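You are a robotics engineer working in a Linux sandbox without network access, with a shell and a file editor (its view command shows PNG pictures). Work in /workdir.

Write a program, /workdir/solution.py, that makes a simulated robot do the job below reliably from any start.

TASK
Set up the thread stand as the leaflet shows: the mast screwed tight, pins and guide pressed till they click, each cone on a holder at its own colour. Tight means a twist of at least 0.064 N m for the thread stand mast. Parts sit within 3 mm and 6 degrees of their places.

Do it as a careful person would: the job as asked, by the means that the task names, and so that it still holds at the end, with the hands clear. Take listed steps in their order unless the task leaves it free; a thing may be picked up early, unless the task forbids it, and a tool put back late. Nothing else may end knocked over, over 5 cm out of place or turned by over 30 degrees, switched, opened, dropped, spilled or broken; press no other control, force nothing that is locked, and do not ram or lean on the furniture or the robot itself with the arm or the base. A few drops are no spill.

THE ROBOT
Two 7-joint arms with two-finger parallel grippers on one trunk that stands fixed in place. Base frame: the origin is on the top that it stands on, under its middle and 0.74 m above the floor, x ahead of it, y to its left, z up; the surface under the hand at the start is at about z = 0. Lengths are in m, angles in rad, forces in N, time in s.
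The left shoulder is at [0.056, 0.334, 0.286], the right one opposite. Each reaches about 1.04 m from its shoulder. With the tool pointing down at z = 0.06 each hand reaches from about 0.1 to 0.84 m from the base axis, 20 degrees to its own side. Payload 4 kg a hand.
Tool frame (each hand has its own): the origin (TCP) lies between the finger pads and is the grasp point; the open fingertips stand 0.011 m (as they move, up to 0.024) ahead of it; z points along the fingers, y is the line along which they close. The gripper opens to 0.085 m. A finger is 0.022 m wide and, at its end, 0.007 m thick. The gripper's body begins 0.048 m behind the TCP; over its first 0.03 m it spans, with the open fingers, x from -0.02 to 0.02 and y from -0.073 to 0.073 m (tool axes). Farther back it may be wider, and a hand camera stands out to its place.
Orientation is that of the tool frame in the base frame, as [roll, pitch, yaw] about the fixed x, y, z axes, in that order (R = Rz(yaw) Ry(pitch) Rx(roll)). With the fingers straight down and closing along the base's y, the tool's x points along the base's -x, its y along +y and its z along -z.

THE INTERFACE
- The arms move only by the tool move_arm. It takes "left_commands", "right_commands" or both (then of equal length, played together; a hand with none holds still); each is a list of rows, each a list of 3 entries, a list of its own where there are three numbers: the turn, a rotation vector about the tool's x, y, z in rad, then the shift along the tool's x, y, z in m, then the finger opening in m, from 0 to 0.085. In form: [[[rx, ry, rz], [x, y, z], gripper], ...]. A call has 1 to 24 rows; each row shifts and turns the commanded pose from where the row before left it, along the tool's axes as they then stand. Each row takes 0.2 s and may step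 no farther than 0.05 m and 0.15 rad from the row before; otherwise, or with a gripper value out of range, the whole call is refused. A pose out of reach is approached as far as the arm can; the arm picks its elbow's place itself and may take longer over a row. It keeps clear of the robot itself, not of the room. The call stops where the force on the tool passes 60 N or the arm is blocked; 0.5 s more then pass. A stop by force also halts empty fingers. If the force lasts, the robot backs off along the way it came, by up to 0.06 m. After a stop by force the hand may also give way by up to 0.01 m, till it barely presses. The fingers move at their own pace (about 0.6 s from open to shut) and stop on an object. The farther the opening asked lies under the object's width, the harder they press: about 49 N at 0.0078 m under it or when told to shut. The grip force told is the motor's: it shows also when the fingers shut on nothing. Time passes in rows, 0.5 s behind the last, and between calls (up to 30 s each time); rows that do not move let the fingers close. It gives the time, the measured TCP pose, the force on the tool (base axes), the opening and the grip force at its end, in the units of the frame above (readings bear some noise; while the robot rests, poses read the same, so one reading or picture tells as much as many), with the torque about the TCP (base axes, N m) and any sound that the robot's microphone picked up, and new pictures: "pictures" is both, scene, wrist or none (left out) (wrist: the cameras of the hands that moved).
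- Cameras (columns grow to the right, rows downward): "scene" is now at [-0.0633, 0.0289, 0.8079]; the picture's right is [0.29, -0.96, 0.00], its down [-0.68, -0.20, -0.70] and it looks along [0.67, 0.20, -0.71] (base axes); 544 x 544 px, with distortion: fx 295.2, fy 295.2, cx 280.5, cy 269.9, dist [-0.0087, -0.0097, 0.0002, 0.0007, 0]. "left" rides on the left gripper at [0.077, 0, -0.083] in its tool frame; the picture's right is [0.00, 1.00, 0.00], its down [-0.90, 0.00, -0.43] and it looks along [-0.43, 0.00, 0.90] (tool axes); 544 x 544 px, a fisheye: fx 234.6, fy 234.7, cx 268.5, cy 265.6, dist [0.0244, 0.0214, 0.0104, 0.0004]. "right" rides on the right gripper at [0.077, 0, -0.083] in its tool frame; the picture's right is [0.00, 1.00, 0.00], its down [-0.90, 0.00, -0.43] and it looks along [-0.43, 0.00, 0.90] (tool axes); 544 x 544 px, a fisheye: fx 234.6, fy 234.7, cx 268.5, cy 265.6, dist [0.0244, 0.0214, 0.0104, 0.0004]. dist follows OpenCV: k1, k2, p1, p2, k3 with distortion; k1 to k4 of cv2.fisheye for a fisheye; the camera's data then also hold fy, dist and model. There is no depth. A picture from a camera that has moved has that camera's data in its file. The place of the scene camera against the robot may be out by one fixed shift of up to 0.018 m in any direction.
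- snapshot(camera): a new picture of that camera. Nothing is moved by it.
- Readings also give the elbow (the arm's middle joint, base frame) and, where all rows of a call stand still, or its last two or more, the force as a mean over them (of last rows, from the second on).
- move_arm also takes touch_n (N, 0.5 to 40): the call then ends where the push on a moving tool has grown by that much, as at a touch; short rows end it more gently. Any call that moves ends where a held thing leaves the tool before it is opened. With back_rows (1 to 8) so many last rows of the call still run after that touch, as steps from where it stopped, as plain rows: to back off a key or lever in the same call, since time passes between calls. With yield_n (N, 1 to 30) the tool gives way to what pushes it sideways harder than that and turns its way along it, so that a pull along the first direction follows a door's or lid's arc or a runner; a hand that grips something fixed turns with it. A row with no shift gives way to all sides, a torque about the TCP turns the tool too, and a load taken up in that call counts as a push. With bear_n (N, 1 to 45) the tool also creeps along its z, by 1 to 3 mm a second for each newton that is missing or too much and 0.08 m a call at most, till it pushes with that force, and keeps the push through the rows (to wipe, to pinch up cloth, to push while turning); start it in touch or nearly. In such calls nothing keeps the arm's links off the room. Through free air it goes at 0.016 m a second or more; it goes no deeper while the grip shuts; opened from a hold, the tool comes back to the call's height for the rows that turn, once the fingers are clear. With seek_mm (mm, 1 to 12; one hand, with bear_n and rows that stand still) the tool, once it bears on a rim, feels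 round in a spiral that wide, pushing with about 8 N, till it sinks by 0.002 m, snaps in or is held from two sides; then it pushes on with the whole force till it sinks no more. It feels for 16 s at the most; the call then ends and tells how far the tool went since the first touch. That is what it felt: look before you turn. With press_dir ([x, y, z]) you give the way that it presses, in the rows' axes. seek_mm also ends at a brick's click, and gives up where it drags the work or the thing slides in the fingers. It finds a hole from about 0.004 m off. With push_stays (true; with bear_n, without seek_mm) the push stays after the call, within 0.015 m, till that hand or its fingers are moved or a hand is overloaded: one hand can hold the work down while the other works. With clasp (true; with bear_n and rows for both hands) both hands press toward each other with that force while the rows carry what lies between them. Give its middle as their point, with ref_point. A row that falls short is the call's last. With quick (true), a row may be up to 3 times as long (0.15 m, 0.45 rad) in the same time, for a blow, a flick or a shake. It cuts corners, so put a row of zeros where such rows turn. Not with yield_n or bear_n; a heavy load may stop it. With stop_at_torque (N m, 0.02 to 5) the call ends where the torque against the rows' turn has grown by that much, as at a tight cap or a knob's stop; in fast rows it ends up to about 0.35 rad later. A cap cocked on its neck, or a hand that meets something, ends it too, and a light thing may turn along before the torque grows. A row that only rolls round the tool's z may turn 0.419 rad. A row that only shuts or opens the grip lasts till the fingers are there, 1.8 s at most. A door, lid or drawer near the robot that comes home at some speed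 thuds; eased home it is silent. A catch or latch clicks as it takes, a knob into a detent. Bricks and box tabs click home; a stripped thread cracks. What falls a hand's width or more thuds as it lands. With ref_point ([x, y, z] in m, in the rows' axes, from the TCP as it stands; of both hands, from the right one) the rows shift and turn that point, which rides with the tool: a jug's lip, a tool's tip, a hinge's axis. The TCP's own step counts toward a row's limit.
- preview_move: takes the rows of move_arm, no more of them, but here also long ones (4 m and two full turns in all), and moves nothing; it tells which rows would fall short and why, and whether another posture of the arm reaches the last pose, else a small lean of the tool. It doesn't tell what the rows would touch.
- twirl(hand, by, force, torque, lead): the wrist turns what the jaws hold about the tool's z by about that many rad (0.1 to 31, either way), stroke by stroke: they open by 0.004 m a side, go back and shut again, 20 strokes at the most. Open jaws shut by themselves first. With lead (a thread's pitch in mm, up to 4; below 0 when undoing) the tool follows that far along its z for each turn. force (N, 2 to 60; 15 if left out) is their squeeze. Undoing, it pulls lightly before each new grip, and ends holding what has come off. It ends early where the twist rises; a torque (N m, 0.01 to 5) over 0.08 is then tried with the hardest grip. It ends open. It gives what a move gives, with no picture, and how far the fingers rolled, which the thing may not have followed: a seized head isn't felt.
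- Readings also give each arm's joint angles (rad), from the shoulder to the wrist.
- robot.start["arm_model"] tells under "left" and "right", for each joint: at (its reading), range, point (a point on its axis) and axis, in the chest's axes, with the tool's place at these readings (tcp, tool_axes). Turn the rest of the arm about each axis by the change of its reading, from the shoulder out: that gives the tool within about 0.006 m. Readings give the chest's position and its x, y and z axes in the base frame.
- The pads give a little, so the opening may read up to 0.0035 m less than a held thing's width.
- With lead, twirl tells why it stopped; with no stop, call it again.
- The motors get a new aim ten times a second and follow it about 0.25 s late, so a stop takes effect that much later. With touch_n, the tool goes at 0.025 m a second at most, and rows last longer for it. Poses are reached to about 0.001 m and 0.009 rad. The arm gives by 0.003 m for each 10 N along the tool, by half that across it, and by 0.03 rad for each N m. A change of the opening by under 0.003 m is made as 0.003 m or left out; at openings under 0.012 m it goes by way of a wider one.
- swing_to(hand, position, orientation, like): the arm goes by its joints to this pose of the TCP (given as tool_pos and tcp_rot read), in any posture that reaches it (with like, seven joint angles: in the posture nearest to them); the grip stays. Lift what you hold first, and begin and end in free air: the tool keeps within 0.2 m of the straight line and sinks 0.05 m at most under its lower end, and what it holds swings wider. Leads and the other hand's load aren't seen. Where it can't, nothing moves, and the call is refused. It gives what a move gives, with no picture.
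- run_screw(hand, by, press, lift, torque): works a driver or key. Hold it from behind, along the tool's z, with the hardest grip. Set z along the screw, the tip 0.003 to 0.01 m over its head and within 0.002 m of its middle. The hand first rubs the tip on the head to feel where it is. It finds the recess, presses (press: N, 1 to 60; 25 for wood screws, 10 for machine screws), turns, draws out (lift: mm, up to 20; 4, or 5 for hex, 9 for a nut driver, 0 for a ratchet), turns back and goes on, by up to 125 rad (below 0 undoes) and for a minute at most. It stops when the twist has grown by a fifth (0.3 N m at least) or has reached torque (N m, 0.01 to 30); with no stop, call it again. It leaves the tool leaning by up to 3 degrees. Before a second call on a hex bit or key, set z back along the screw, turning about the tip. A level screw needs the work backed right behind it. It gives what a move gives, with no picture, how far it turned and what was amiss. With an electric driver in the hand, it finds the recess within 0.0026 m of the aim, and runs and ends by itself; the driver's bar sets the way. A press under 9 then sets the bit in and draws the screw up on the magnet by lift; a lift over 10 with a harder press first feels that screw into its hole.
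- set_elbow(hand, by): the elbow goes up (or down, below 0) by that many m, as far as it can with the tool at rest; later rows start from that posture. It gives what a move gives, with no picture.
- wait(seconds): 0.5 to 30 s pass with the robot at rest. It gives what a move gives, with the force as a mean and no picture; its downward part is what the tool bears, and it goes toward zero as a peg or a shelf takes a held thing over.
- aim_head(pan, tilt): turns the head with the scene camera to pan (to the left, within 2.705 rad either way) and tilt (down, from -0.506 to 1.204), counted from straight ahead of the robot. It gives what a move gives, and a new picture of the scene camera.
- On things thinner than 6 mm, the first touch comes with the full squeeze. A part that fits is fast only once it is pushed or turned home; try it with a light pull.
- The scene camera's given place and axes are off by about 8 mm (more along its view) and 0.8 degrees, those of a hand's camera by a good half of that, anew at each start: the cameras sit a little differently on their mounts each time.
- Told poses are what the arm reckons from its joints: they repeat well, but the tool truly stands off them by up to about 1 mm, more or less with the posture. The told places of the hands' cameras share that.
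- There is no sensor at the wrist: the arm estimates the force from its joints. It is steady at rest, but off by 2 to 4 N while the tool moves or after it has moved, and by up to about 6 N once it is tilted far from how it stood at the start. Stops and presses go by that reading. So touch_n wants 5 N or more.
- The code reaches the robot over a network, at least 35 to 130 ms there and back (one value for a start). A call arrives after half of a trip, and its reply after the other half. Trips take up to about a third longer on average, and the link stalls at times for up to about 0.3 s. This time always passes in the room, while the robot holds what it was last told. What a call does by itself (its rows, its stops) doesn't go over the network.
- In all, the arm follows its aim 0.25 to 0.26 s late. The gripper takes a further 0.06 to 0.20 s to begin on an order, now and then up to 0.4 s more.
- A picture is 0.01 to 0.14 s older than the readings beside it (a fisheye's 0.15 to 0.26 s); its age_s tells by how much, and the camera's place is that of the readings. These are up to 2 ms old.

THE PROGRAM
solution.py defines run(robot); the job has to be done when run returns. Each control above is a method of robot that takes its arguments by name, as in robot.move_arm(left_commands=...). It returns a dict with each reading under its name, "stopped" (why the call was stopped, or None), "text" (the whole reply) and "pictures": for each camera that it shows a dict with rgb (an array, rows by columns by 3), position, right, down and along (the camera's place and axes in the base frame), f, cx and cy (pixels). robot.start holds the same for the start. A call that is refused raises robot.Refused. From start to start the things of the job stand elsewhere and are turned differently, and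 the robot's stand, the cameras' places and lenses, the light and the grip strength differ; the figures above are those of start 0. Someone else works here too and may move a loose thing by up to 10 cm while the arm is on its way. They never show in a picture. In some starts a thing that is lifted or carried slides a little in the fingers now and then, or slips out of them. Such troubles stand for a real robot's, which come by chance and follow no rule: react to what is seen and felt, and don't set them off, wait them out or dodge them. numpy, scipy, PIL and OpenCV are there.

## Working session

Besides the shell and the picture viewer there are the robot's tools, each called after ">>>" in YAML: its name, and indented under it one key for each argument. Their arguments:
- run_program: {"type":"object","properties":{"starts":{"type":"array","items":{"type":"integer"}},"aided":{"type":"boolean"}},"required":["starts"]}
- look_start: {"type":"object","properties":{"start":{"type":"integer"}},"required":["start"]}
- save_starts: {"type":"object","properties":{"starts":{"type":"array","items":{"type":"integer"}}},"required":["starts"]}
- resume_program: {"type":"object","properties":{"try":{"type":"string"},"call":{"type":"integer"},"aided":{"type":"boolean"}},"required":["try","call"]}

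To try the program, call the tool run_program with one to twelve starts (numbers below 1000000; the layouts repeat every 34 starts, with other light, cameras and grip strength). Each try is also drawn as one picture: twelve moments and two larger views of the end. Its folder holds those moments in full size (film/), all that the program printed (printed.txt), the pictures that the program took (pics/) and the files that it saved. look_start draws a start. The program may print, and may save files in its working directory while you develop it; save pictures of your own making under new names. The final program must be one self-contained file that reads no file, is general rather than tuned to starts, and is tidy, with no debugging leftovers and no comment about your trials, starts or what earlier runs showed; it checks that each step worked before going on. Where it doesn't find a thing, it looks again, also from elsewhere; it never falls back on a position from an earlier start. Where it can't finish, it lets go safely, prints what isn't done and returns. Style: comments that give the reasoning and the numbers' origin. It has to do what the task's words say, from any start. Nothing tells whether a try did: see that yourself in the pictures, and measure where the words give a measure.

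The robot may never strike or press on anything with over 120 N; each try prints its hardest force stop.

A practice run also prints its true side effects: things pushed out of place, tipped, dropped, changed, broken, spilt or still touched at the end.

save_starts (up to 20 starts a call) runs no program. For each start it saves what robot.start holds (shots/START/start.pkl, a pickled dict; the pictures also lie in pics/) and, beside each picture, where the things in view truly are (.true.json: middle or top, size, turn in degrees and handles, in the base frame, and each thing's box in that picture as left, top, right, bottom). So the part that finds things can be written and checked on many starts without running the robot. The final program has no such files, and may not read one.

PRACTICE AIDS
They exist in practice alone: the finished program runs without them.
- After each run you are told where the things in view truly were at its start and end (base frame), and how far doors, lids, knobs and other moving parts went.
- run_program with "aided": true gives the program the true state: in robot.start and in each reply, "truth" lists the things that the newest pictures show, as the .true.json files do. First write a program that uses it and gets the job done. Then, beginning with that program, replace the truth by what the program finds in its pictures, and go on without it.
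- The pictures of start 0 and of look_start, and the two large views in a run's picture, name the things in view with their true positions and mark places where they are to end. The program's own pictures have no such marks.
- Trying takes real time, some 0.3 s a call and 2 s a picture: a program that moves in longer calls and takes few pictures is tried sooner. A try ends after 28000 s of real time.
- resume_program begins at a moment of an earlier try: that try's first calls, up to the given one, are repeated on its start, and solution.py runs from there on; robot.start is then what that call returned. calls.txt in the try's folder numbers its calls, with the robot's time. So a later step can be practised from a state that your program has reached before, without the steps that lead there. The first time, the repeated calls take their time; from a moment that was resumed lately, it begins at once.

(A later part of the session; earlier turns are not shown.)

```bash
cd /workdir/dev; wc -l src/* debug.py; cat build.sh; cat src/10_base.py src/20_parts.py
```

```text
  103 src/10_base.py
  153 src/20_parts.py
  414 src/25_see.py
   89 src/30_plan.py
  221 src/35_choose.py
  165 src/40_arm.py
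  508 src/50_job.py
   46 src/collect1.py
   70 debug.py
 1769 total
#!/bin/sh
cd /workdir/dev
cat src/[0-9]*.py > ../solution.py
[ "$1" = final ] || cat debug.py >> ../solution.py
python -m py_compile ../solution.py && rm -rf ../__pycache__ && wc -l ../solution.py
import heapq
import itertools
from dataclasses import dataclass, replace
from functools import cache, cached_property, partial

import cv2
import numpy as np
from scipy.spatial.transform import Rotation

# ----------------------------------------------------------------------------------------------
# Small geometry
# ----------------------------------------------------------------------------------------------
UP = np.array([0.0, 0.0, 1.0])
rad = np.radians


def length(v):
    return np.linalg.norm(v, axis=-1)


def unit(v):
    v = np.asarray(v, float)
    return v / np.maximum(length(v), 1e-12)[..., None]


def turn(vector):
    return Rotation.from_rotvec(vector).as_matrix()


def turn_vector(matrix):
    return Rotation.from_matrix(matrix).as_rotvec()


def about(axis, angle):
    return turn(np.multiply.outer(angle, axis))


def heading(angle):
    return np.stack([np.cos(angle), np.sin(angle), np.zeros_like(angle)], -1)


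def angle_between(a, b):
    return np.arccos(np.clip((unit(a) * unit(b)).sum(-1), -1, 1))


def across(axis):
    """Two unit vectors at right angles to axis and to each other."""
    a = unit(np.cross([0, 1, 0] if abs(axis[1]) < 0.8 else [1, 0, 0], axis))
    return a, np.cross(axis, a)


def circle(axis, count):
    """Unit vectors evenly round axis."""
    a, b = across(axis)
    t = np.arange(count) * 2 * np.pi / count
    return np.outer(np.cos(t), a) + np.outer(np.sin(t), b)


def shortest_turn(a, b):
    """The least rotation that takes direction a to direction b."""
    return turn(unit(np.cross(a, b)) * angle_between(a, b))


def at_height(point, z):
    return np.array([point[0], point[1], z])


@dataclass(frozen=True)
class Pose:
    """A tool pose, or a batch of them: the place p and the axes R (in columns)."""
    p: np.ndarray
    R: np.ndarray

    def __getitem__(self, i):
        return Pose(self.p[i], self.R[i])

    def __len__(self):
        return len(self.p)

    def __bool__(self):
        return True

    def shifted(self, by):
        return Pose(self.p + by, self.R)

    def local(self, points):
        return (points - self.p[..., None, :]) @ self.R

    def world(self, points):
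        return points @ np.swapaxes(self.R, -1, -2) + self.p[..., None, :]


def batch(poses):
    return Pose(np.array([q.p for q in poses]), np.array([q.R for q in poses]))


def pointing_down(place, azimuth):
    """Fingers straight down, the hand's camera looking toward azimuth."""
    return Pose(np.asarray(place, float), about(UP, azimuth) @ np.diag([-1.0, 1.0, -1.0]))


class Trouble(Exception):
    """A step did not work out. Its caller looks again and has another go."""


# ----------------------------------------------------------------------------------------------
# The kit. Every part is a body of revolution. Sizes were measured in close pictures and by touch.
# ----------------------------------------------------------------------------------------------
COLOURS = ("blue", "red", "yellow")   # the order of the rings, anticlockwise round the foot
BOARD_TOP, FOOT_TOP = 0.009, 0.021
BOARD_HALF = np.array([0.300, 0.165])
FOOT_RADIUS, RING_CIRCLE = 0.088, 0.052


class Kind:
    """A shape. Its outline runs from below round the outside to the top, as (radius, height) in mm
    with the look of the stretch that ends there. key is the look, height and radius of the patch by which
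    it is spotted; lying is the tilt at which it lies on its side; wire is a thin ring round it."""

    def __init__(self, name, outline, key=None, lying=None, wire=None):
        self.name, self.key, self.lying, self.wire = name, key, lying, wire
        self.corners = np.array([c[:2] for c in outline]) / 1000
        self.looks = np.array([c[2] for c in outline[1:]])
        self.along = np.diff(self.corners, axis=0)
        self.normal = unit(self.along[:, ::-1] * [1, -1])
        self.offset = (self.normal * self.corners[:-1]).sum(1)
        self.radius, self.height = self.corners.max(0)
        rings = [c + s * d for c, d in zip(self.corners, self.along)
                 for s in np.linspace(0, 1, int(length(d) / 0.007) + 2)[:-1]]
        rings += [(wire[0] + out, wire[1]) for out in (-0.028, -0.014, 0, 0.008)] if wire else []
        self.surface = np.concatenate([h * UP + r * circle(UP, int(r / 0.001) + 3) for r, h in rings])

    def resting_height(self, tilt):
        """How high its middle is over what it rests on."""
        return ((self.corners - [0, self.height / 2]) @ [np.sin(tilt), -np.cos(tilt)]).max()


MAST = Kind("mast", [(0, 0), (11.7, 0, "steel"), (11.7, 16.5, "steel"), (4.8, 16.5, "shine"), (4.8, 121, "steel"),
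                     (10.7, 121, "black"), (10.7, 150.7, "black"), (5, 150.7, "dark"), (2.8, 150.7, "shine"),
                     (2.8, 159.5, "steel"), (0, 160, "shine")], key=("black", 0.136, 0.011), lying=90)
PIN = Kind("pin", [(0, 0), (3.5, 0, "shine"), (4, 1.2, "steel"), (4, 83.8, "steel"), (3.5, 84.6, "steel"),
                   (0, 85, "shine")], key=("shine", 0.0425, 0.004), lying=90)
COLLAR = Kind("collar", [(10.6, 0), (11, 16.3, "wood"), (5, 16.3, "wood"), (5, 0, "wood")], key=("wood", 0.012, 0.011))
HOLDER = Kind("holder", [(4.2, 0), (23, 0, "white"), (24, 2.5, "white"), (24, 3.5, "white"), (11.8, 3.5, "white"),
                         (11.8, 15, "white"), (7.6, 36.3, "white"), (4.1, 36.3, "white"), (4.2, 0, "hole")],
              key=("white", 0.010, 0.020), lying=116)
GUIDE = Kind("guide", [(0, 0), (8.7, 0, "black"), (8.7, 18, "black"), (0, 18, "dark")], key=("black", 0.003, 0.009),
             wire=(0.0516, 0.003))
CONES = {c: Kind(c + " cone", [(14, 0), (22.3, 0, "grey"), (22.3, 4, "grey"), (23.8, 5, c), (18, 66, c),
                               (16.8, 68.5, c), (13, 69, c), (12.2, 78, "grey"), (4.85, 78, "grey"), (14, 0, "black")],
                 key=(c, 0.035, 0.022), lying=95) for c in COLOURS}
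BOSSES = {c: Kind(c + " boss", [(30.65, 0), (25.2, 0, c), (11.7, 0, "grey"), (11.9, 10.4, c), (4.2, 10.4, c),
                                (4.2, 0, "black"), (0, 0, "black")]) for c in COLOURS}


@dataclass(frozen=True)
class Handling:
    seat: float    # height of the part's lower end when it is home
    entry: float   # height of the top of what it goes on or into
    caught: float  # once its lower end is below this, it is on or in
    width: float   # what the gripper reads when it holds the part
    grip: tuple    # where along the part the pads begin if it stands, and if it lies; and where they end


HANDLING = {MAST: Handling(0.025, 0.037, 0.0335, 0.0218, (0.123, 0.112, 0.150)),
            PIN: Handling(0.0203, 0.031, 0.027, 0.0082, (0.055, 0.050, 0.085)),
            HOLDER: Handling(0.031, 0.1055, 0.035, 0.0226, (0.007, 0.006, 0.020)),
            GUIDE: Handling(0.1755, 0.185, 0.181, 0.0179, (0.0065, 0.0065, 0.018)),
            **{k: Handling(0.035, 0.1055, 0.039, 0.0382, (0.045, 0.026, 0.066)) for k in CONES.values()}}


@dataclass(frozen=True, eq=False)
class Part:
    """A part somewhere: the middle of its lower end, and its axis."""
    kind: Kind
    base: np.ndarray
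    axis: np.ndarray

    def at(self, height):
        return self.base + np.multiply.outer(height, self.axis)

    @property
    def middle(self):
        return self.at(self.kind.height / 2)

    @property
    def tilt(self):
        return angle_between(self.axis, UP)

    def moved(self, shift, rotation=np.eye(3), pivot=0.0):
        return Part(self.kind, pivot + rotation @ (self.base - pivot) + shift, rotation @ self.axis)

    def held_in(self, tool):
        return Part(self.kind, tool.R.T @ (self.base - tool.p), tool.R.T @ self.axis)

    def carried_by(self, tool):
        return self.moved(tool.p, tool.R)

    def hits(self, origin, rays):
        """For each ray, how far it goes till it meets the part (or infinity), and what look it meets."""
        k, o = self.kind, origin - self.base
        oz, dz = o @ self.axis, (rays @ self.axis)[:, None]
        oo, od, dd = o @ o - oz ** 2, (rays @ o)[:, None] - oz * dz, 1 - dz ** 2
        # Each stretch of the outline lies on the cone a * radius + b * height = offset.
        (a, b), rest = k.normal.T, k.offset - k.normal[:, 1] * oz
        square, half, fixed = a * a * dd - (b * dz) ** 2, a * a * od + rest * b * dz, a * a * oo - rest ** 2
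        root = np.sqrt(np.maximum(half ** 2 - square * fixed, 0))
        t = (np.multiply.outer([-1, 1], root) - half) / np.where(np.abs(square) < 1e-12, 1e-12, square)
        r = np.sqrt(np.maximum(oo + 2 * od * t + dd * t * t, 0)) - k.corners[:-1, 0]
        h = oz + dz * t - k.corners[:-1, 1]
        share = (r * k.along[:, 0] + h * k.along[:, 1]) / (k.along ** 2).sum(1)
        t = np.where((t > 0) & (share >= 0) & (share <= 1) & (np.abs(a * r + b * h) < 1e-6), t, np.inf).min(0)
        return t.min(1), k.looks[t.argmin(1)]

    def lines(self, origin, step):
        """Points, step apart, on all that may show as an edge from origin, and the lines' directions."""
        k, points, directions = self.kind, [], []
        for r, h in k.corners[k.corners[:, 0] > 0]:
            out = circle(self.axis, int(np.clip(2 * np.pi * r / step, 10, 80)))
            points.append(self.at(h) + r * out)
            directions.append(np.cross(self.axis, out))
        oz = (origin - self.base) @ self.axis
        toward = origin - self.at(oz)
        for (r, h), (dr, dh), (a, b), offset in zip(k.corners, k.along, k.normal, k.offset):
            if abs(offset - b * oz) < abs(a) * length(toward):   # else this stretch has no silhouette
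                grazing = np.arccos((offset - b * oz) / (a * length(toward)))
                count = min(40, int(np.hypot(dr, dh) / step))
                s = (np.arange(count) + 0.5) / max(count, 1)
                for out in about(self.axis, np.array([-grazing, grazing])) @ unit(toward):
                    points.append(self.at(h + s * dh) + np.outer(r + s * dr, out))
                    directions.append(np.tile(unit(dr * out + dh * self.axis), (count, 1)))
        return np.concatenate(points), np.concatenate(directions)

    @cached_property
    def surface(self):
        return self.base + self.kind.surface @ [*across(self.axis), self.axis]


@dataclass(frozen=True)
class Foot:
    """The middle of the foot's top, and the direction from there to the blue ring."""
    centre: np.ndarray
    yaw: float

    def ring(self, colour):
        return self.centre + RING_CIRCLE * heading(self.yaw + COLOURS.index(colour) * 2 * np.pi / 3)

    @property
    def bosses(self):
        return [Part(BOSSES[c], self.ring(c), UP) for c in COLOURS]

    @classmethod
    def of(cls, bosses):
        centre = np.mean([b.base for b in bosses], 0)
        out = bosses[0].base - centre
        return cls(centre, np.arctan2(out[1], out[0]))
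```

```bash
cd /workdir/dev; cat src/25_see.py
```

```text
# ----------------------------------------------------------------------------------------------
# Pictures
# ----------------------------------------------------------------------------------------------
PLATE_GREY = 78.0   # each camera's colours are scaled so that the foot's plate reads this grey


def ramp(x, zero, one):
    return np.clip((x - zero) / (one - zero), 0, 1)


def likeness(look, rgb):
    """0 to 1: how much these colours are like that look. Steel mirrors its surroundings and has none."""
    r, g, b = np.moveaxis(rgb + 4, -1, 0)
    warm, sunny = (r - g) / (r + g), (g - b) / (g + b)
    darkest, brightest = np.minimum(np.minimum(r, g), b), np.maximum(np.maximum(r, g), b)
    match look:
        case "red":
            return ramp(warm - np.maximum(sunny, 0), 0.05, 0.18)
        case "yellow":
            return ramp(sunny - np.maximum(warm, 0), 0.09, 0.22)
        case "blue":
            return ramp((b - r) / (b + r), 0.07, 0.20) * ramp(-sunny, 0.02, 0.10)
        case "wood":
            return ramp(warm, 0.04, 0.12) * ramp(sunny, 0.06, 0.14)
        case "green":
            return ramp(-warm, 0.02, 0.045) * ramp(sunny, 0.0, 0.02) * ramp(brightest, 170, 150)
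        case "white":
            return ramp(darkest, 110, 160) * ramp(darkest / brightest, 0.68, 0.82)
        case "shine":
            return ramp(darkest, 90, 190) * ramp(darkest / brightest, 0.60, 0.80)
        case "black":
            return ramp(brightest, 85, 50)
        case "dark":
            return ramp(brightest, 125, 100) * ramp(darkest / brightest, 0.88, 0.93)
    return np.zeros_like(r)


LOOKS_KNOWN = COLOURS + ("wood", "white", "shine", "black", "dark")


class Eye:
    """What is learnt about one camera: how it sits (shift, then turn, in its own axes) and its tint."""

    def __init__(self):
        self.mount, self.gain = np.zeros(6), np.ones(3)


class View:
    def __init__(self, picture, eye, tool=None, opening=None):
        self.eye, self.tool, self.opening = eye, tool, opening
        self.rgb = cv2.GaussianBlur(np.asarray(picture["rgb"], np.float32), (0, 0), 0.6)
        axes = Rotation.from_matrix(np.column_stack([picture[k] for k in ("right", "down", "along")]))
        self.told = Pose(np.asarray(picture["position"], float), axes.as_matrix())
        self.focal = np.array([picture["f"], picture.get("fy", picture["f"])])
        self.centre = np.array([picture["cx"], picture["cy"]])
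        self.bend, self.fisheye = picture.get("dist", np.zeros(5)), picture.get("model") == "fisheye"

    @property
    def camera(self):
        return Pose(self.told.p + self.told.R @ self.eye.mount[:3], self.told.R @ turn(self.eye.mount[3:]))

    def pixels(self, points):
        camera = self.camera
        q = (points - camera.p) @ camera.R
        out = np.hypot(q[..., 0], q[..., 1]) + 1e-12
        angle = np.arctan2(out, q[..., 2])
        t, terms = (angle, self.bend[:4]) if self.fisheye else (np.tan(np.minimum(angle, 1.1)), self.bend[:2])
        t = t * np.polyval([*terms[::-1], 1], t * t)
        return q[..., :2] * (t / out)[..., None] * self.focal + self.centre

    def colours(self, points):
        """The colours at an array of rows by columns of points."""
        return cv2.remap(self.rgb, self.pixels(points).astype(np.float32), None, cv2.INTER_LINEAR) * self.eye.gain

    def sees(self, points):
        """Which points are in the picture and not behind the hand."""
        uv = self.pixels(points)
        seen = ((uv > 3) & (uv < np.array(self.rgb.shape[1::-1]) - 4)).all(-1)
        if self.fisheye:
            seen &= length(uv - self.centre) < 262   # the lens fills a circle of about 275 px
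        if self.tool is not None:
            origin = (self.camera.p - self.tool.p) @ self.tool.R
            low = seen & (uv[..., 1] > self.centre[1] - 20)   # the hand shows in the lower half only
            way = np.ascontiguousarray(((points[low] - self.camera.p) @ self.tool.R + 1e-12).T)
            a, b = np.moveaxis((hand_boxes(self.opening)[:7] - origin)[..., None] / way, 1, 0)
            enter, leave = np.minimum(a, b).max(1), np.maximum(a, b).min(1)
            seen[low] = ~((enter < leave) & (enter < 1) & (leave > 0)).any(0)
        return seen


# ----------------------------------------------------------------------------------------------
# Fitting shapes to the edges in pictures
# ----------------------------------------------------------------------------------------------
@dataclass
class Edges:
    """Points on the expected edges; the way across each; and where along that way it was found."""
    points: np.ndarray
    ways: np.ndarray
    pixel: np.ndarray    # a pixel's size at the point
    miss: np.ndarray     # in pixels
    trust: np.ndarray    # 0 to 1
    plain: np.ndarray    # the edge should show against any background

    def weights(self, reach):
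        return self.trust / (1 + (self.miss / (0.25 * reach + 0.1)) ** 2) / self.pixel ** 2


def first_hits(parts, origin, points):
    rays = unit(points - origin)
    far, look = np.full(len(rays), np.inf), np.full(len(rays), "", "U6")
    for part in parts:
        to = part.middle - origin
        near = np.flatnonzero(length(np.cross(rays, to)) < np.hypot(part.kind.radius, part.kind.height / 2))
        t, met = part.hits(origin, rays[near])
        first = t < far[near]
        far[near[first]], look[near[first]] = t[first], met[first]
    return far, look


def find_edges(view, parts, others, reach):
    """Work out which edges of the parts the view should show, and seek each within reach pixels."""
    origin, focal = view.camera.p, view.focal[0]
    lines = [part.lines(origin, 2.5 * length(part.middle - origin) / focal) for part in parts]
    solid = sum(len(p) for p, _ in lines)
    for part in parts:
        if part.kind.wire:
            out = circle(part.axis, 90)
            lines.append((part.at(part.kind.wire[1]) + part.kind.wire[0] * out, np.cross(part.axis, out)))
    points, directions = (np.concatenate(x) for x in zip(*lines))
    wire = np.arange(len(points)) >= solid
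    far, ways = length(points - origin), unit(np.cross(directions, points - origin))
    pixel = far / focal
    pixel[wire] = np.maximum(pixel, 0.0007 + 0.6 * pixel)[wire]   # two steps must lead off the 2.6 mm wire
    step = ways * pixel[:, None]
    # A line is an edge if nothing is in front of it and the looks on its two sides differ.
    shown = first_hits([*parts, *others], origin, points)[0] > far - 0.001
    shown[shown] = view.sees(points[shown] - 2 * step[shown]) & view.sees(points[shown] + 2 * step[shown])
    look_a, look_b = np.full((2, len(points)), "", "U6")
    look_a[shown], look_b[shown] = (first_hits([*parts, *others], origin, (points + s * step)[shown])[1]
                                    for s in (-0.4, 0.4))
    shown &= wire | (look_a != look_b)
    points, ways, pixel, step, wire, look_a, look_b = (
        x[shown] for x in (points, ways, pixel, step, wire, look_a, look_b))
    plain = wire | np.isin(look_a, LOOKS_KNOWN) | np.isin(look_b, LOOKS_KNOWN)
    if not len(points):
        return Edges(points, ways, pixel, pixel, pixel, plain)

    s = np.arange(-reach - 2.5, reach + 2.6, 0.5)
    rgb = view.colours(points[:, None] + s[:, None] * step[:, None])
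    s, before, after = s[4:-4], rgb[:, :-8], rgb[:, 8:]   # the colours 2 px to each side
    strength = length(rgb[:, 6:-2] - rgb[:, 2:-6])
    strength[wire] = np.maximum(rgb[:, 3:-5] + rgb[:, 5:-3] - before - after, 0)[wire].mean(-1)
    fitting = np.where((wire | ~plain)[:, None], 1.0, 0 * strength)
    for look in set(LOOKS_KNOWN) & {*look_a, *look_b}:
        side = ((look_a == look) * 1.0 - (look_b == look)) * ~wire
        like = likeness(look, rgb[side != 0])
        fitting[side != 0] = np.maximum(fitting[side != 0], side[side != 0, None] * (like[:, :-8] - like[:, 8:]))
    peak = (strength[:, 1:-1] >= strength[:, :-2]) & (strength[:, 1:-1] > strength[:, 2:])
    trust = peak * (ramp(strength, 8, 30) * ramp(fitting, 0.1, 0.5))[:, 1:-1]
    best = (trust * strength[:, 1:-1] ** 0.3 / (1 + (s[1:-1] / (reach + 1)) ** 2)).argmax(1)
    rows = np.arange(len(best))
    low, top, high = (strength[rows, best + i] for i in range(3))
    miss = s[best + 1] + 0.25 * np.clip((high - low) / np.maximum(2 * top - low - high, 1e-6), -1, 1)
    return Edges(points, ways, pixel, miss, trust[rows, best] * np.where(plain, 1, 0.4), plain)


@dataclass
class Fit:
    parts: list
    share: float        # of the plain edges, how many were found where they should be
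    count: int          # how many plain edges were in view
    spread: np.ndarray  # covariance of the shift and turn

    @property
    def part(self):
        return self.parts[0]


def fit(parts, views, shift, tip, others=(), reaches=(6, 4, 2.5, 1.5, 1.5), axes=np.eye(3), pivot=None):
    """Move the parts as one body onto their edges. shift and tip tell how far they may well be off,
    along and about the axes."""
    pivot = np.mean([p.middle for p in parts], 0) if pivot is None else pivot
    frame = np.kron(np.eye(2), axes)
    stiffness = frame @ np.diag(np.r_[shift * np.ones(3), tip * np.ones(3)] ** -2.0) @ frame.T
    gone = np.zeros(6)
    for reach in reaches:
        found = [find_edges(view, parts, others, reach) for view in views]
        slopes = np.concatenate([np.c_[e.ways, np.cross(e.points - pivot, e.ways)] for e in found])
        miss, pixel, trust, plain = (np.concatenate([getattr(e, k) for e in found])
                                     for k in ("miss", "pixel", "trust", "plain"))
        change = np.zeros(6)
        noise = 0.04 * max(trust.sum(), 10)   # errors are mostly shared: 0.2 px, however many the points
        for _ in range(4):
            left = miss - slopes @ change / pixel
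            weighted = slopes.T * trust / (1 + (left / (0.25 * reach + 0.1)) ** 2) / pixel ** 2 / noise
            spread = np.linalg.inv(weighted @ slopes + stiffness)
            change = spread @ (weighted @ (miss * pixel) - stiffness @ gone)
        parts = [p.moved(change[:3], turn(change[3:]), pivot) for p in parts]
        pivot, gone = pivot + change[:3], gone + change
    good = (np.abs(left) < 0.9) & (trust > 0.3)
    return Fit(parts, good[plain].sum() / max(plain.sum(), 1), plain.sum(), spread)


FIXED = 1e-5


def fit_foot(foot, views, others=(), reaches=(6, 4, 2.5, 1.5), off=0.01):
    found = fit(foot.bosses, views, (off, off, FIXED), (FIXED, FIXED, 0.2), others, reaches)
    return Foot.of(found.parts), found


def calibrate(feet, views):
    """Find how a hand's camera sits, from its views of the foot (feet: a guess for each view).
    Returns the foot and the share of its edges that agree."""
    eye = views[0].eye
    # First each view by itself, so that the edges are told apart while the mount is still unknown.
    each = [fit(f.bosses, [v], 0.02, 0.1, reaches=(10, 8, 6, 4, 2.5, 1.5)).parts for f, v in zip(feet, views)]
    found = [find_edges(v, parts, (), 1.5) for v, parts in zip(views, each)]
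    foot = Foot.of(each[0])
    foot = replace(foot, centre=at_height(foot.centre, FOOT_TOP))
    # The mount is said to be off by about 5 mm and half a degree, and more along the view.
    stiffness = np.diag(np.array([1, 1, 1, 0.006, 0.006, 0.010, 0.015, 0.015, 0.015]) ** -2.0)
    for round_ in range(8):
        normal, pull, good = stiffness.copy(), -stiffness @ np.r_[0, 0, 0, eye.mount], []
        for i, view in enumerate(views):
            camera = view.camera
            if round_ == 0:
                e, alone = found[i], Foot.of(each[i])
                tipped = shortest_turn(each[i][0].axis, UP)
                meant = foot.centre + (e.points - alone.centre) @ (about(UP, foot.yaw - alone.yaw) @ tipped).T
                miss, weights = e.miss * e.pixel + ((e.points - meant) * e.ways).sum(1), e.weights(1.5)
            else:
                reach = max(1.5, 5 - round_)
                e = find_edges(view, foot.bosses, (), reach)
                miss, weights = e.miss * e.pixel, e.weights(reach)
            slopes = np.c_[e.ways[:, :2], np.cross(e.points - foot.centre, e.ways)[:, 2],
                           -e.ways @ camera.R, -np.cross(e.points - camera.p, e.ways) @ camera.R]
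            normal += slopes.T * weights @ slopes
            pull += slopes.T * weights @ miss
            good.append(np.mean((np.abs(e.miss) < 1.5) & (e.trust > 0.3)) if len(miss) else 0)
        change = np.linalg.solve(normal, pull)
        foot = Foot(foot.centre + [*change[:2], 0], foot.yaw + change[2])
        eye.mount = eye.mount + change[3:]
    return foot, min(good)


def balance(foot, views):
    """Set the camera's gain by the bare plate between the rings."""
    spots = np.array([foot.centre + r * heading(foot.yaw + rad(a + 120 * k))
                      for k in range(3) for a in (52, 60, 68) for r in (0.05, 0.06, 0.07)])
    grey = np.concatenate([v.colours(spots[None])[0, v.sees(spots)] for v in views])
    views[0].eye.gain = views[0].eye.gain * PLATE_GREY / np.median(grey, 0)


# ----------------------------------------------------------------------------------------------
# Searching
# ----------------------------------------------------------------------------------------------
def grid(centre, half, cell, z):
    s = np.arange(-round(half / cell), round(half / cell) + 1) * cell
    x, y = np.meshgrid(centre[0] + s, centre[1] + s)
    return np.stack([x, y, np.full_like(x, z)], -1)


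def thin_lines(rgb):
    """0 to 1: how clearly each cell of a grid lies on a thin bright line."""
    return ramp(cv2.morphologyEx(np.float32(rgb.mean(-1)), cv2.MORPH_TOPHAT, np.ones((5, 5))), 8, 30)


def overhead(views, points, measure):
    """A measure of the colours at points, as a mean over the views that see them; and where any view does."""
    seen = np.array([v.sees(points) for v in views])
    like = np.array([measure(v.colours(points)) for v in views])
    return ((like * seen).sum(0) / np.maximum(seen.sum(0), 1)).astype(np.float32), seen.any(0)


def spot_foot(view, near, half):
    """Where three rings of the right colours and size lie round a dull plate: (score, foot)."""
    cell = 0.003
    points = grid(near, half, cell, FOOT_TOP)
    rgb = view.colours(points) + 10
    r, g, b = np.moveaxis(rgb / rgb.sum(-1, keepdims=True), -1, 0) * view.sees(points)
    tints = {"blue": b - (r + g) / 2, "red": r - g - np.abs(g - b) / 2, "yellow": g - b - np.abs(r - g) / 2}
    # A ring is more tinted than the plate just inside and just outside it.
    radius = length(grid((0, 0), 0.042, cell, 0))
    on, inside, outside = (np.float32((radius > a) & (radius < b))
                           for a, b in ((0.024, 0.032), (0.016, 0.022), (0.034, 0.040)))
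    ringness = {}
    for colour, tint in tints.items():
        a, b, c = (cv2.filter2D(np.float32(tint), -1, k / k.sum()) for k in (on, inside, outside))
        ringness[colour] = cv2.dilate(np.maximum(2 * a - b - c, 0) * ramp(a - c, 0, 0.01), np.ones((3, 3)))
    best = (0, None)
    for yaw in rad(np.arange(0, 360, 5.0)):
        shifts = [np.round(Foot(0, yaw).ring(c)[1::-1] / cell).astype(int) for c in COLOURS]
        score = np.prod([np.roll(ringness[c], -s, (0, 1)) for c, s in zip(COLOURS, shifts)], 0)
        if score.max() ** (1 / 3) > best[0]:
            best = (score.max() ** (1 / 3), Foot(points.reshape(-1, 3)[score.argmax()], yaw))
    return best


@dataclass(frozen=True)
class Board:
    """The board's middle, and its axes: along it, and across it toward the leaflet."""
    centre: np.ndarray
    along: np.ndarray
    toward_leaflet: np.ndarray

    def local(self, points):
        return (points - self.centre) @ np.column_stack([self.along, self.toward_leaflet])

    def outside(self, points):
        """How far the points are beyond the board's edge (below 0 on the board)."""
        return (np.abs(self.local(points)) - BOARD_HALF).max(-1)


def spot_board(views, near):
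    """The green rectangle, and what share of it was seen green."""
    cell = 0.005
    points = grid(near, 0.55, cell, BOARD_TOP)
    green, seen = overhead(views, points, partial(likeness, "green"))
    votes = np.float32((cv2.blur(green, (3, 3)) - 0.3) * seen)
    size = np.round(2 * (BOARD_HALF - 0.008) / cell).astype(int)   # less its wooden frame
    middle, best = (len(votes) - 1) / 2, (-np.inf, None)
    for degrees in range(180):
        into = cv2.getRotationMatrix2D((middle, middle), degrees, 1)
        score = cv2.blur(cv2.warpAffine(votes, into, votes.shape), size.tolist(), borderType=cv2.BORDER_CONSTANT)
        _, top, _, at = cv2.minMaxLoc(score)
        if top > best[0]:
            centre = points[0, 0] + cell * np.r_[cv2.invertAffineTransform(into) @ [*at, 1], 0]
            best = (top, Board(centre, heading(rad(degrees)), heading(rad(degrees + 90))))
    return best[1], best[0] + 0.3


def patches(kind, views, near, half, z):
    """Where there is a patch of the kind's look and size, or its wire ring: (clearness, point) for each."""
    look, _, radius = kind.key
    cell = 0.002 if kind.wire else 0.004
    points = grid(near, half, cell, z)
    if kind.wire:
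        thin, seen = overhead(views, points, thin_lines)
        ring = np.float32(np.abs(length(grid((0, 0), kind.wire[0] + cell, cell, 0)) - kind.wire[0]) < cell)
        score = cv2.filter2D(thin, -1, ring / ring.sum()) - cv2.blur(thin, ring.shape)
    else:
        like, seen = overhead(views, points, partial(likeness, look))
        score = cv2.GaussianBlur(like, (0, 0), 0.5 * radius / cell) - cv2.GaussianBlur(like, (0, 0), 1.6 * radius / cell)
    peaks = (score == cv2.dilate(score, np.ones((2 * int(radius / cell) + 1,) * 2))) & (score > 0.12) & seen
    return list(zip(score[peaks], points[peaks]))


def stances(kind, point, lying, views):
    """The ways in which a part may rest with its key patch about at point, the likeliest first."""
    look, height, radius = kind.key
    if lying:
        axes = about(heading(np.arange(16) * np.pi / 8), rad(kind.lying)) @ UP
    else:   # upright, or tipped over the board's edge
        axes = [UP, *(about(heading(np.arange(6) * np.pi / 3), rad(17)) @ UP)]
    if kind.wire:
        return [Part(kind, point - height * axis, axis) for axis in axes]
    shifts, scored = grid((0, 0), 0.016, 0.004, 0).reshape(-1, 3), []
    screen = grid((0, 0), 2.5 * radius, radius / 3.5, 0).reshape(-1, 3)
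    for axis in axes:
        part = Part(kind, point - height * axis, axis)
        agreement = -length(shifts)
        for view in views:   # count where the key look shows as it should, less where it doesn't
            origin = view.camera.p
            points = point + screen @ shortest_turn(UP, origin - point).T
            points = shifts[:, None] + points[first_hits([part], origin, points)[1] == look]
            if points.size:
                agreement = agreement + (2 * likeness(look, view.colours(points)) - 1) @ view.sees(points[len(shifts) // 2])
        scored.append((agreement.max(), part.moved(shifts[agreement.argmax()])))
    upright, rest = scored[:not lying], scored[not lying:]
    return [part for _, part in upright + sorted(rest, key=lambda s: -s[0])]


def refit(part, views, others=(), reaches=(6, 4, 2.5, 1.5, 1.5), off=0.006):
    """Fit a part that rests somewhere. If it comes out standing on the board, that pins it down."""
    free = fit([part], views, off, 0.2, others, reaches, pivot=part.at(part.kind.key[1]))
    part = free.part
    if part.tilt < rad(7) and abs(part.base[2] - BOARD_TOP) < 0.005:
        guess = Part(part.kind, at_height(part.at(part.kind.key[1]), BOARD_TOP), UP)
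        standing = fit([guess], views, (off, off, FIXED), FIXED, others, (4, 2.5, 1.5))
        if standing.share > free.share - 0.06:
            return standing
    return free


def believed(found):
    return found.count >= 30 and found.share >= 0.65


def search(kind, views, near, half, known=(), wanted=1, allowed=None):
    """Parts of that kind within half of near, other than the known ones; standing, leaning or lying."""
    spots = []
    for lying in (False, True) if kind.lying else (False,):
        z = BOARD_TOP / 2 + (0.9 * kind.key[2] if lying else kind.key[1] + BOARD_TOP / 2)
        spots += [(score, point, lying) for score, point in patches(kind, views, near, half, z)
                  if allowed is None or allowed(point)]
    found = []
    for _, point, lying in sorted(spots, key=lambda s: (s[2], -s[0] if s[0] > 0.2 else 0)):
        parts = [*known, *(f.part for f in found)]
        if len(found) == wanted or any(length(p.surface - point).min() < kind.key[2] for p in parts):
            continue
        seeing = sorted((v for v in views if v.sees(point[None])[0]), key=lambda v: length(v.camera.p - point))[:3]
        best = None
        for guess in stances(kind, point, lying, seeing)[:4]:
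            rough = fit([guess], seeing, (0.01, 0.01, 0.003), (0.05, 0.05, 0.3), parts, (10, 7, 5))
            tried = refit(rough.part, seeing, parts)
            best = tried if best is None or tried.share > best.share else best
            if tried.share > 0.75 or best.share < 0.2:
                break
        if believed(best):
            found.append(best)
    return found
```

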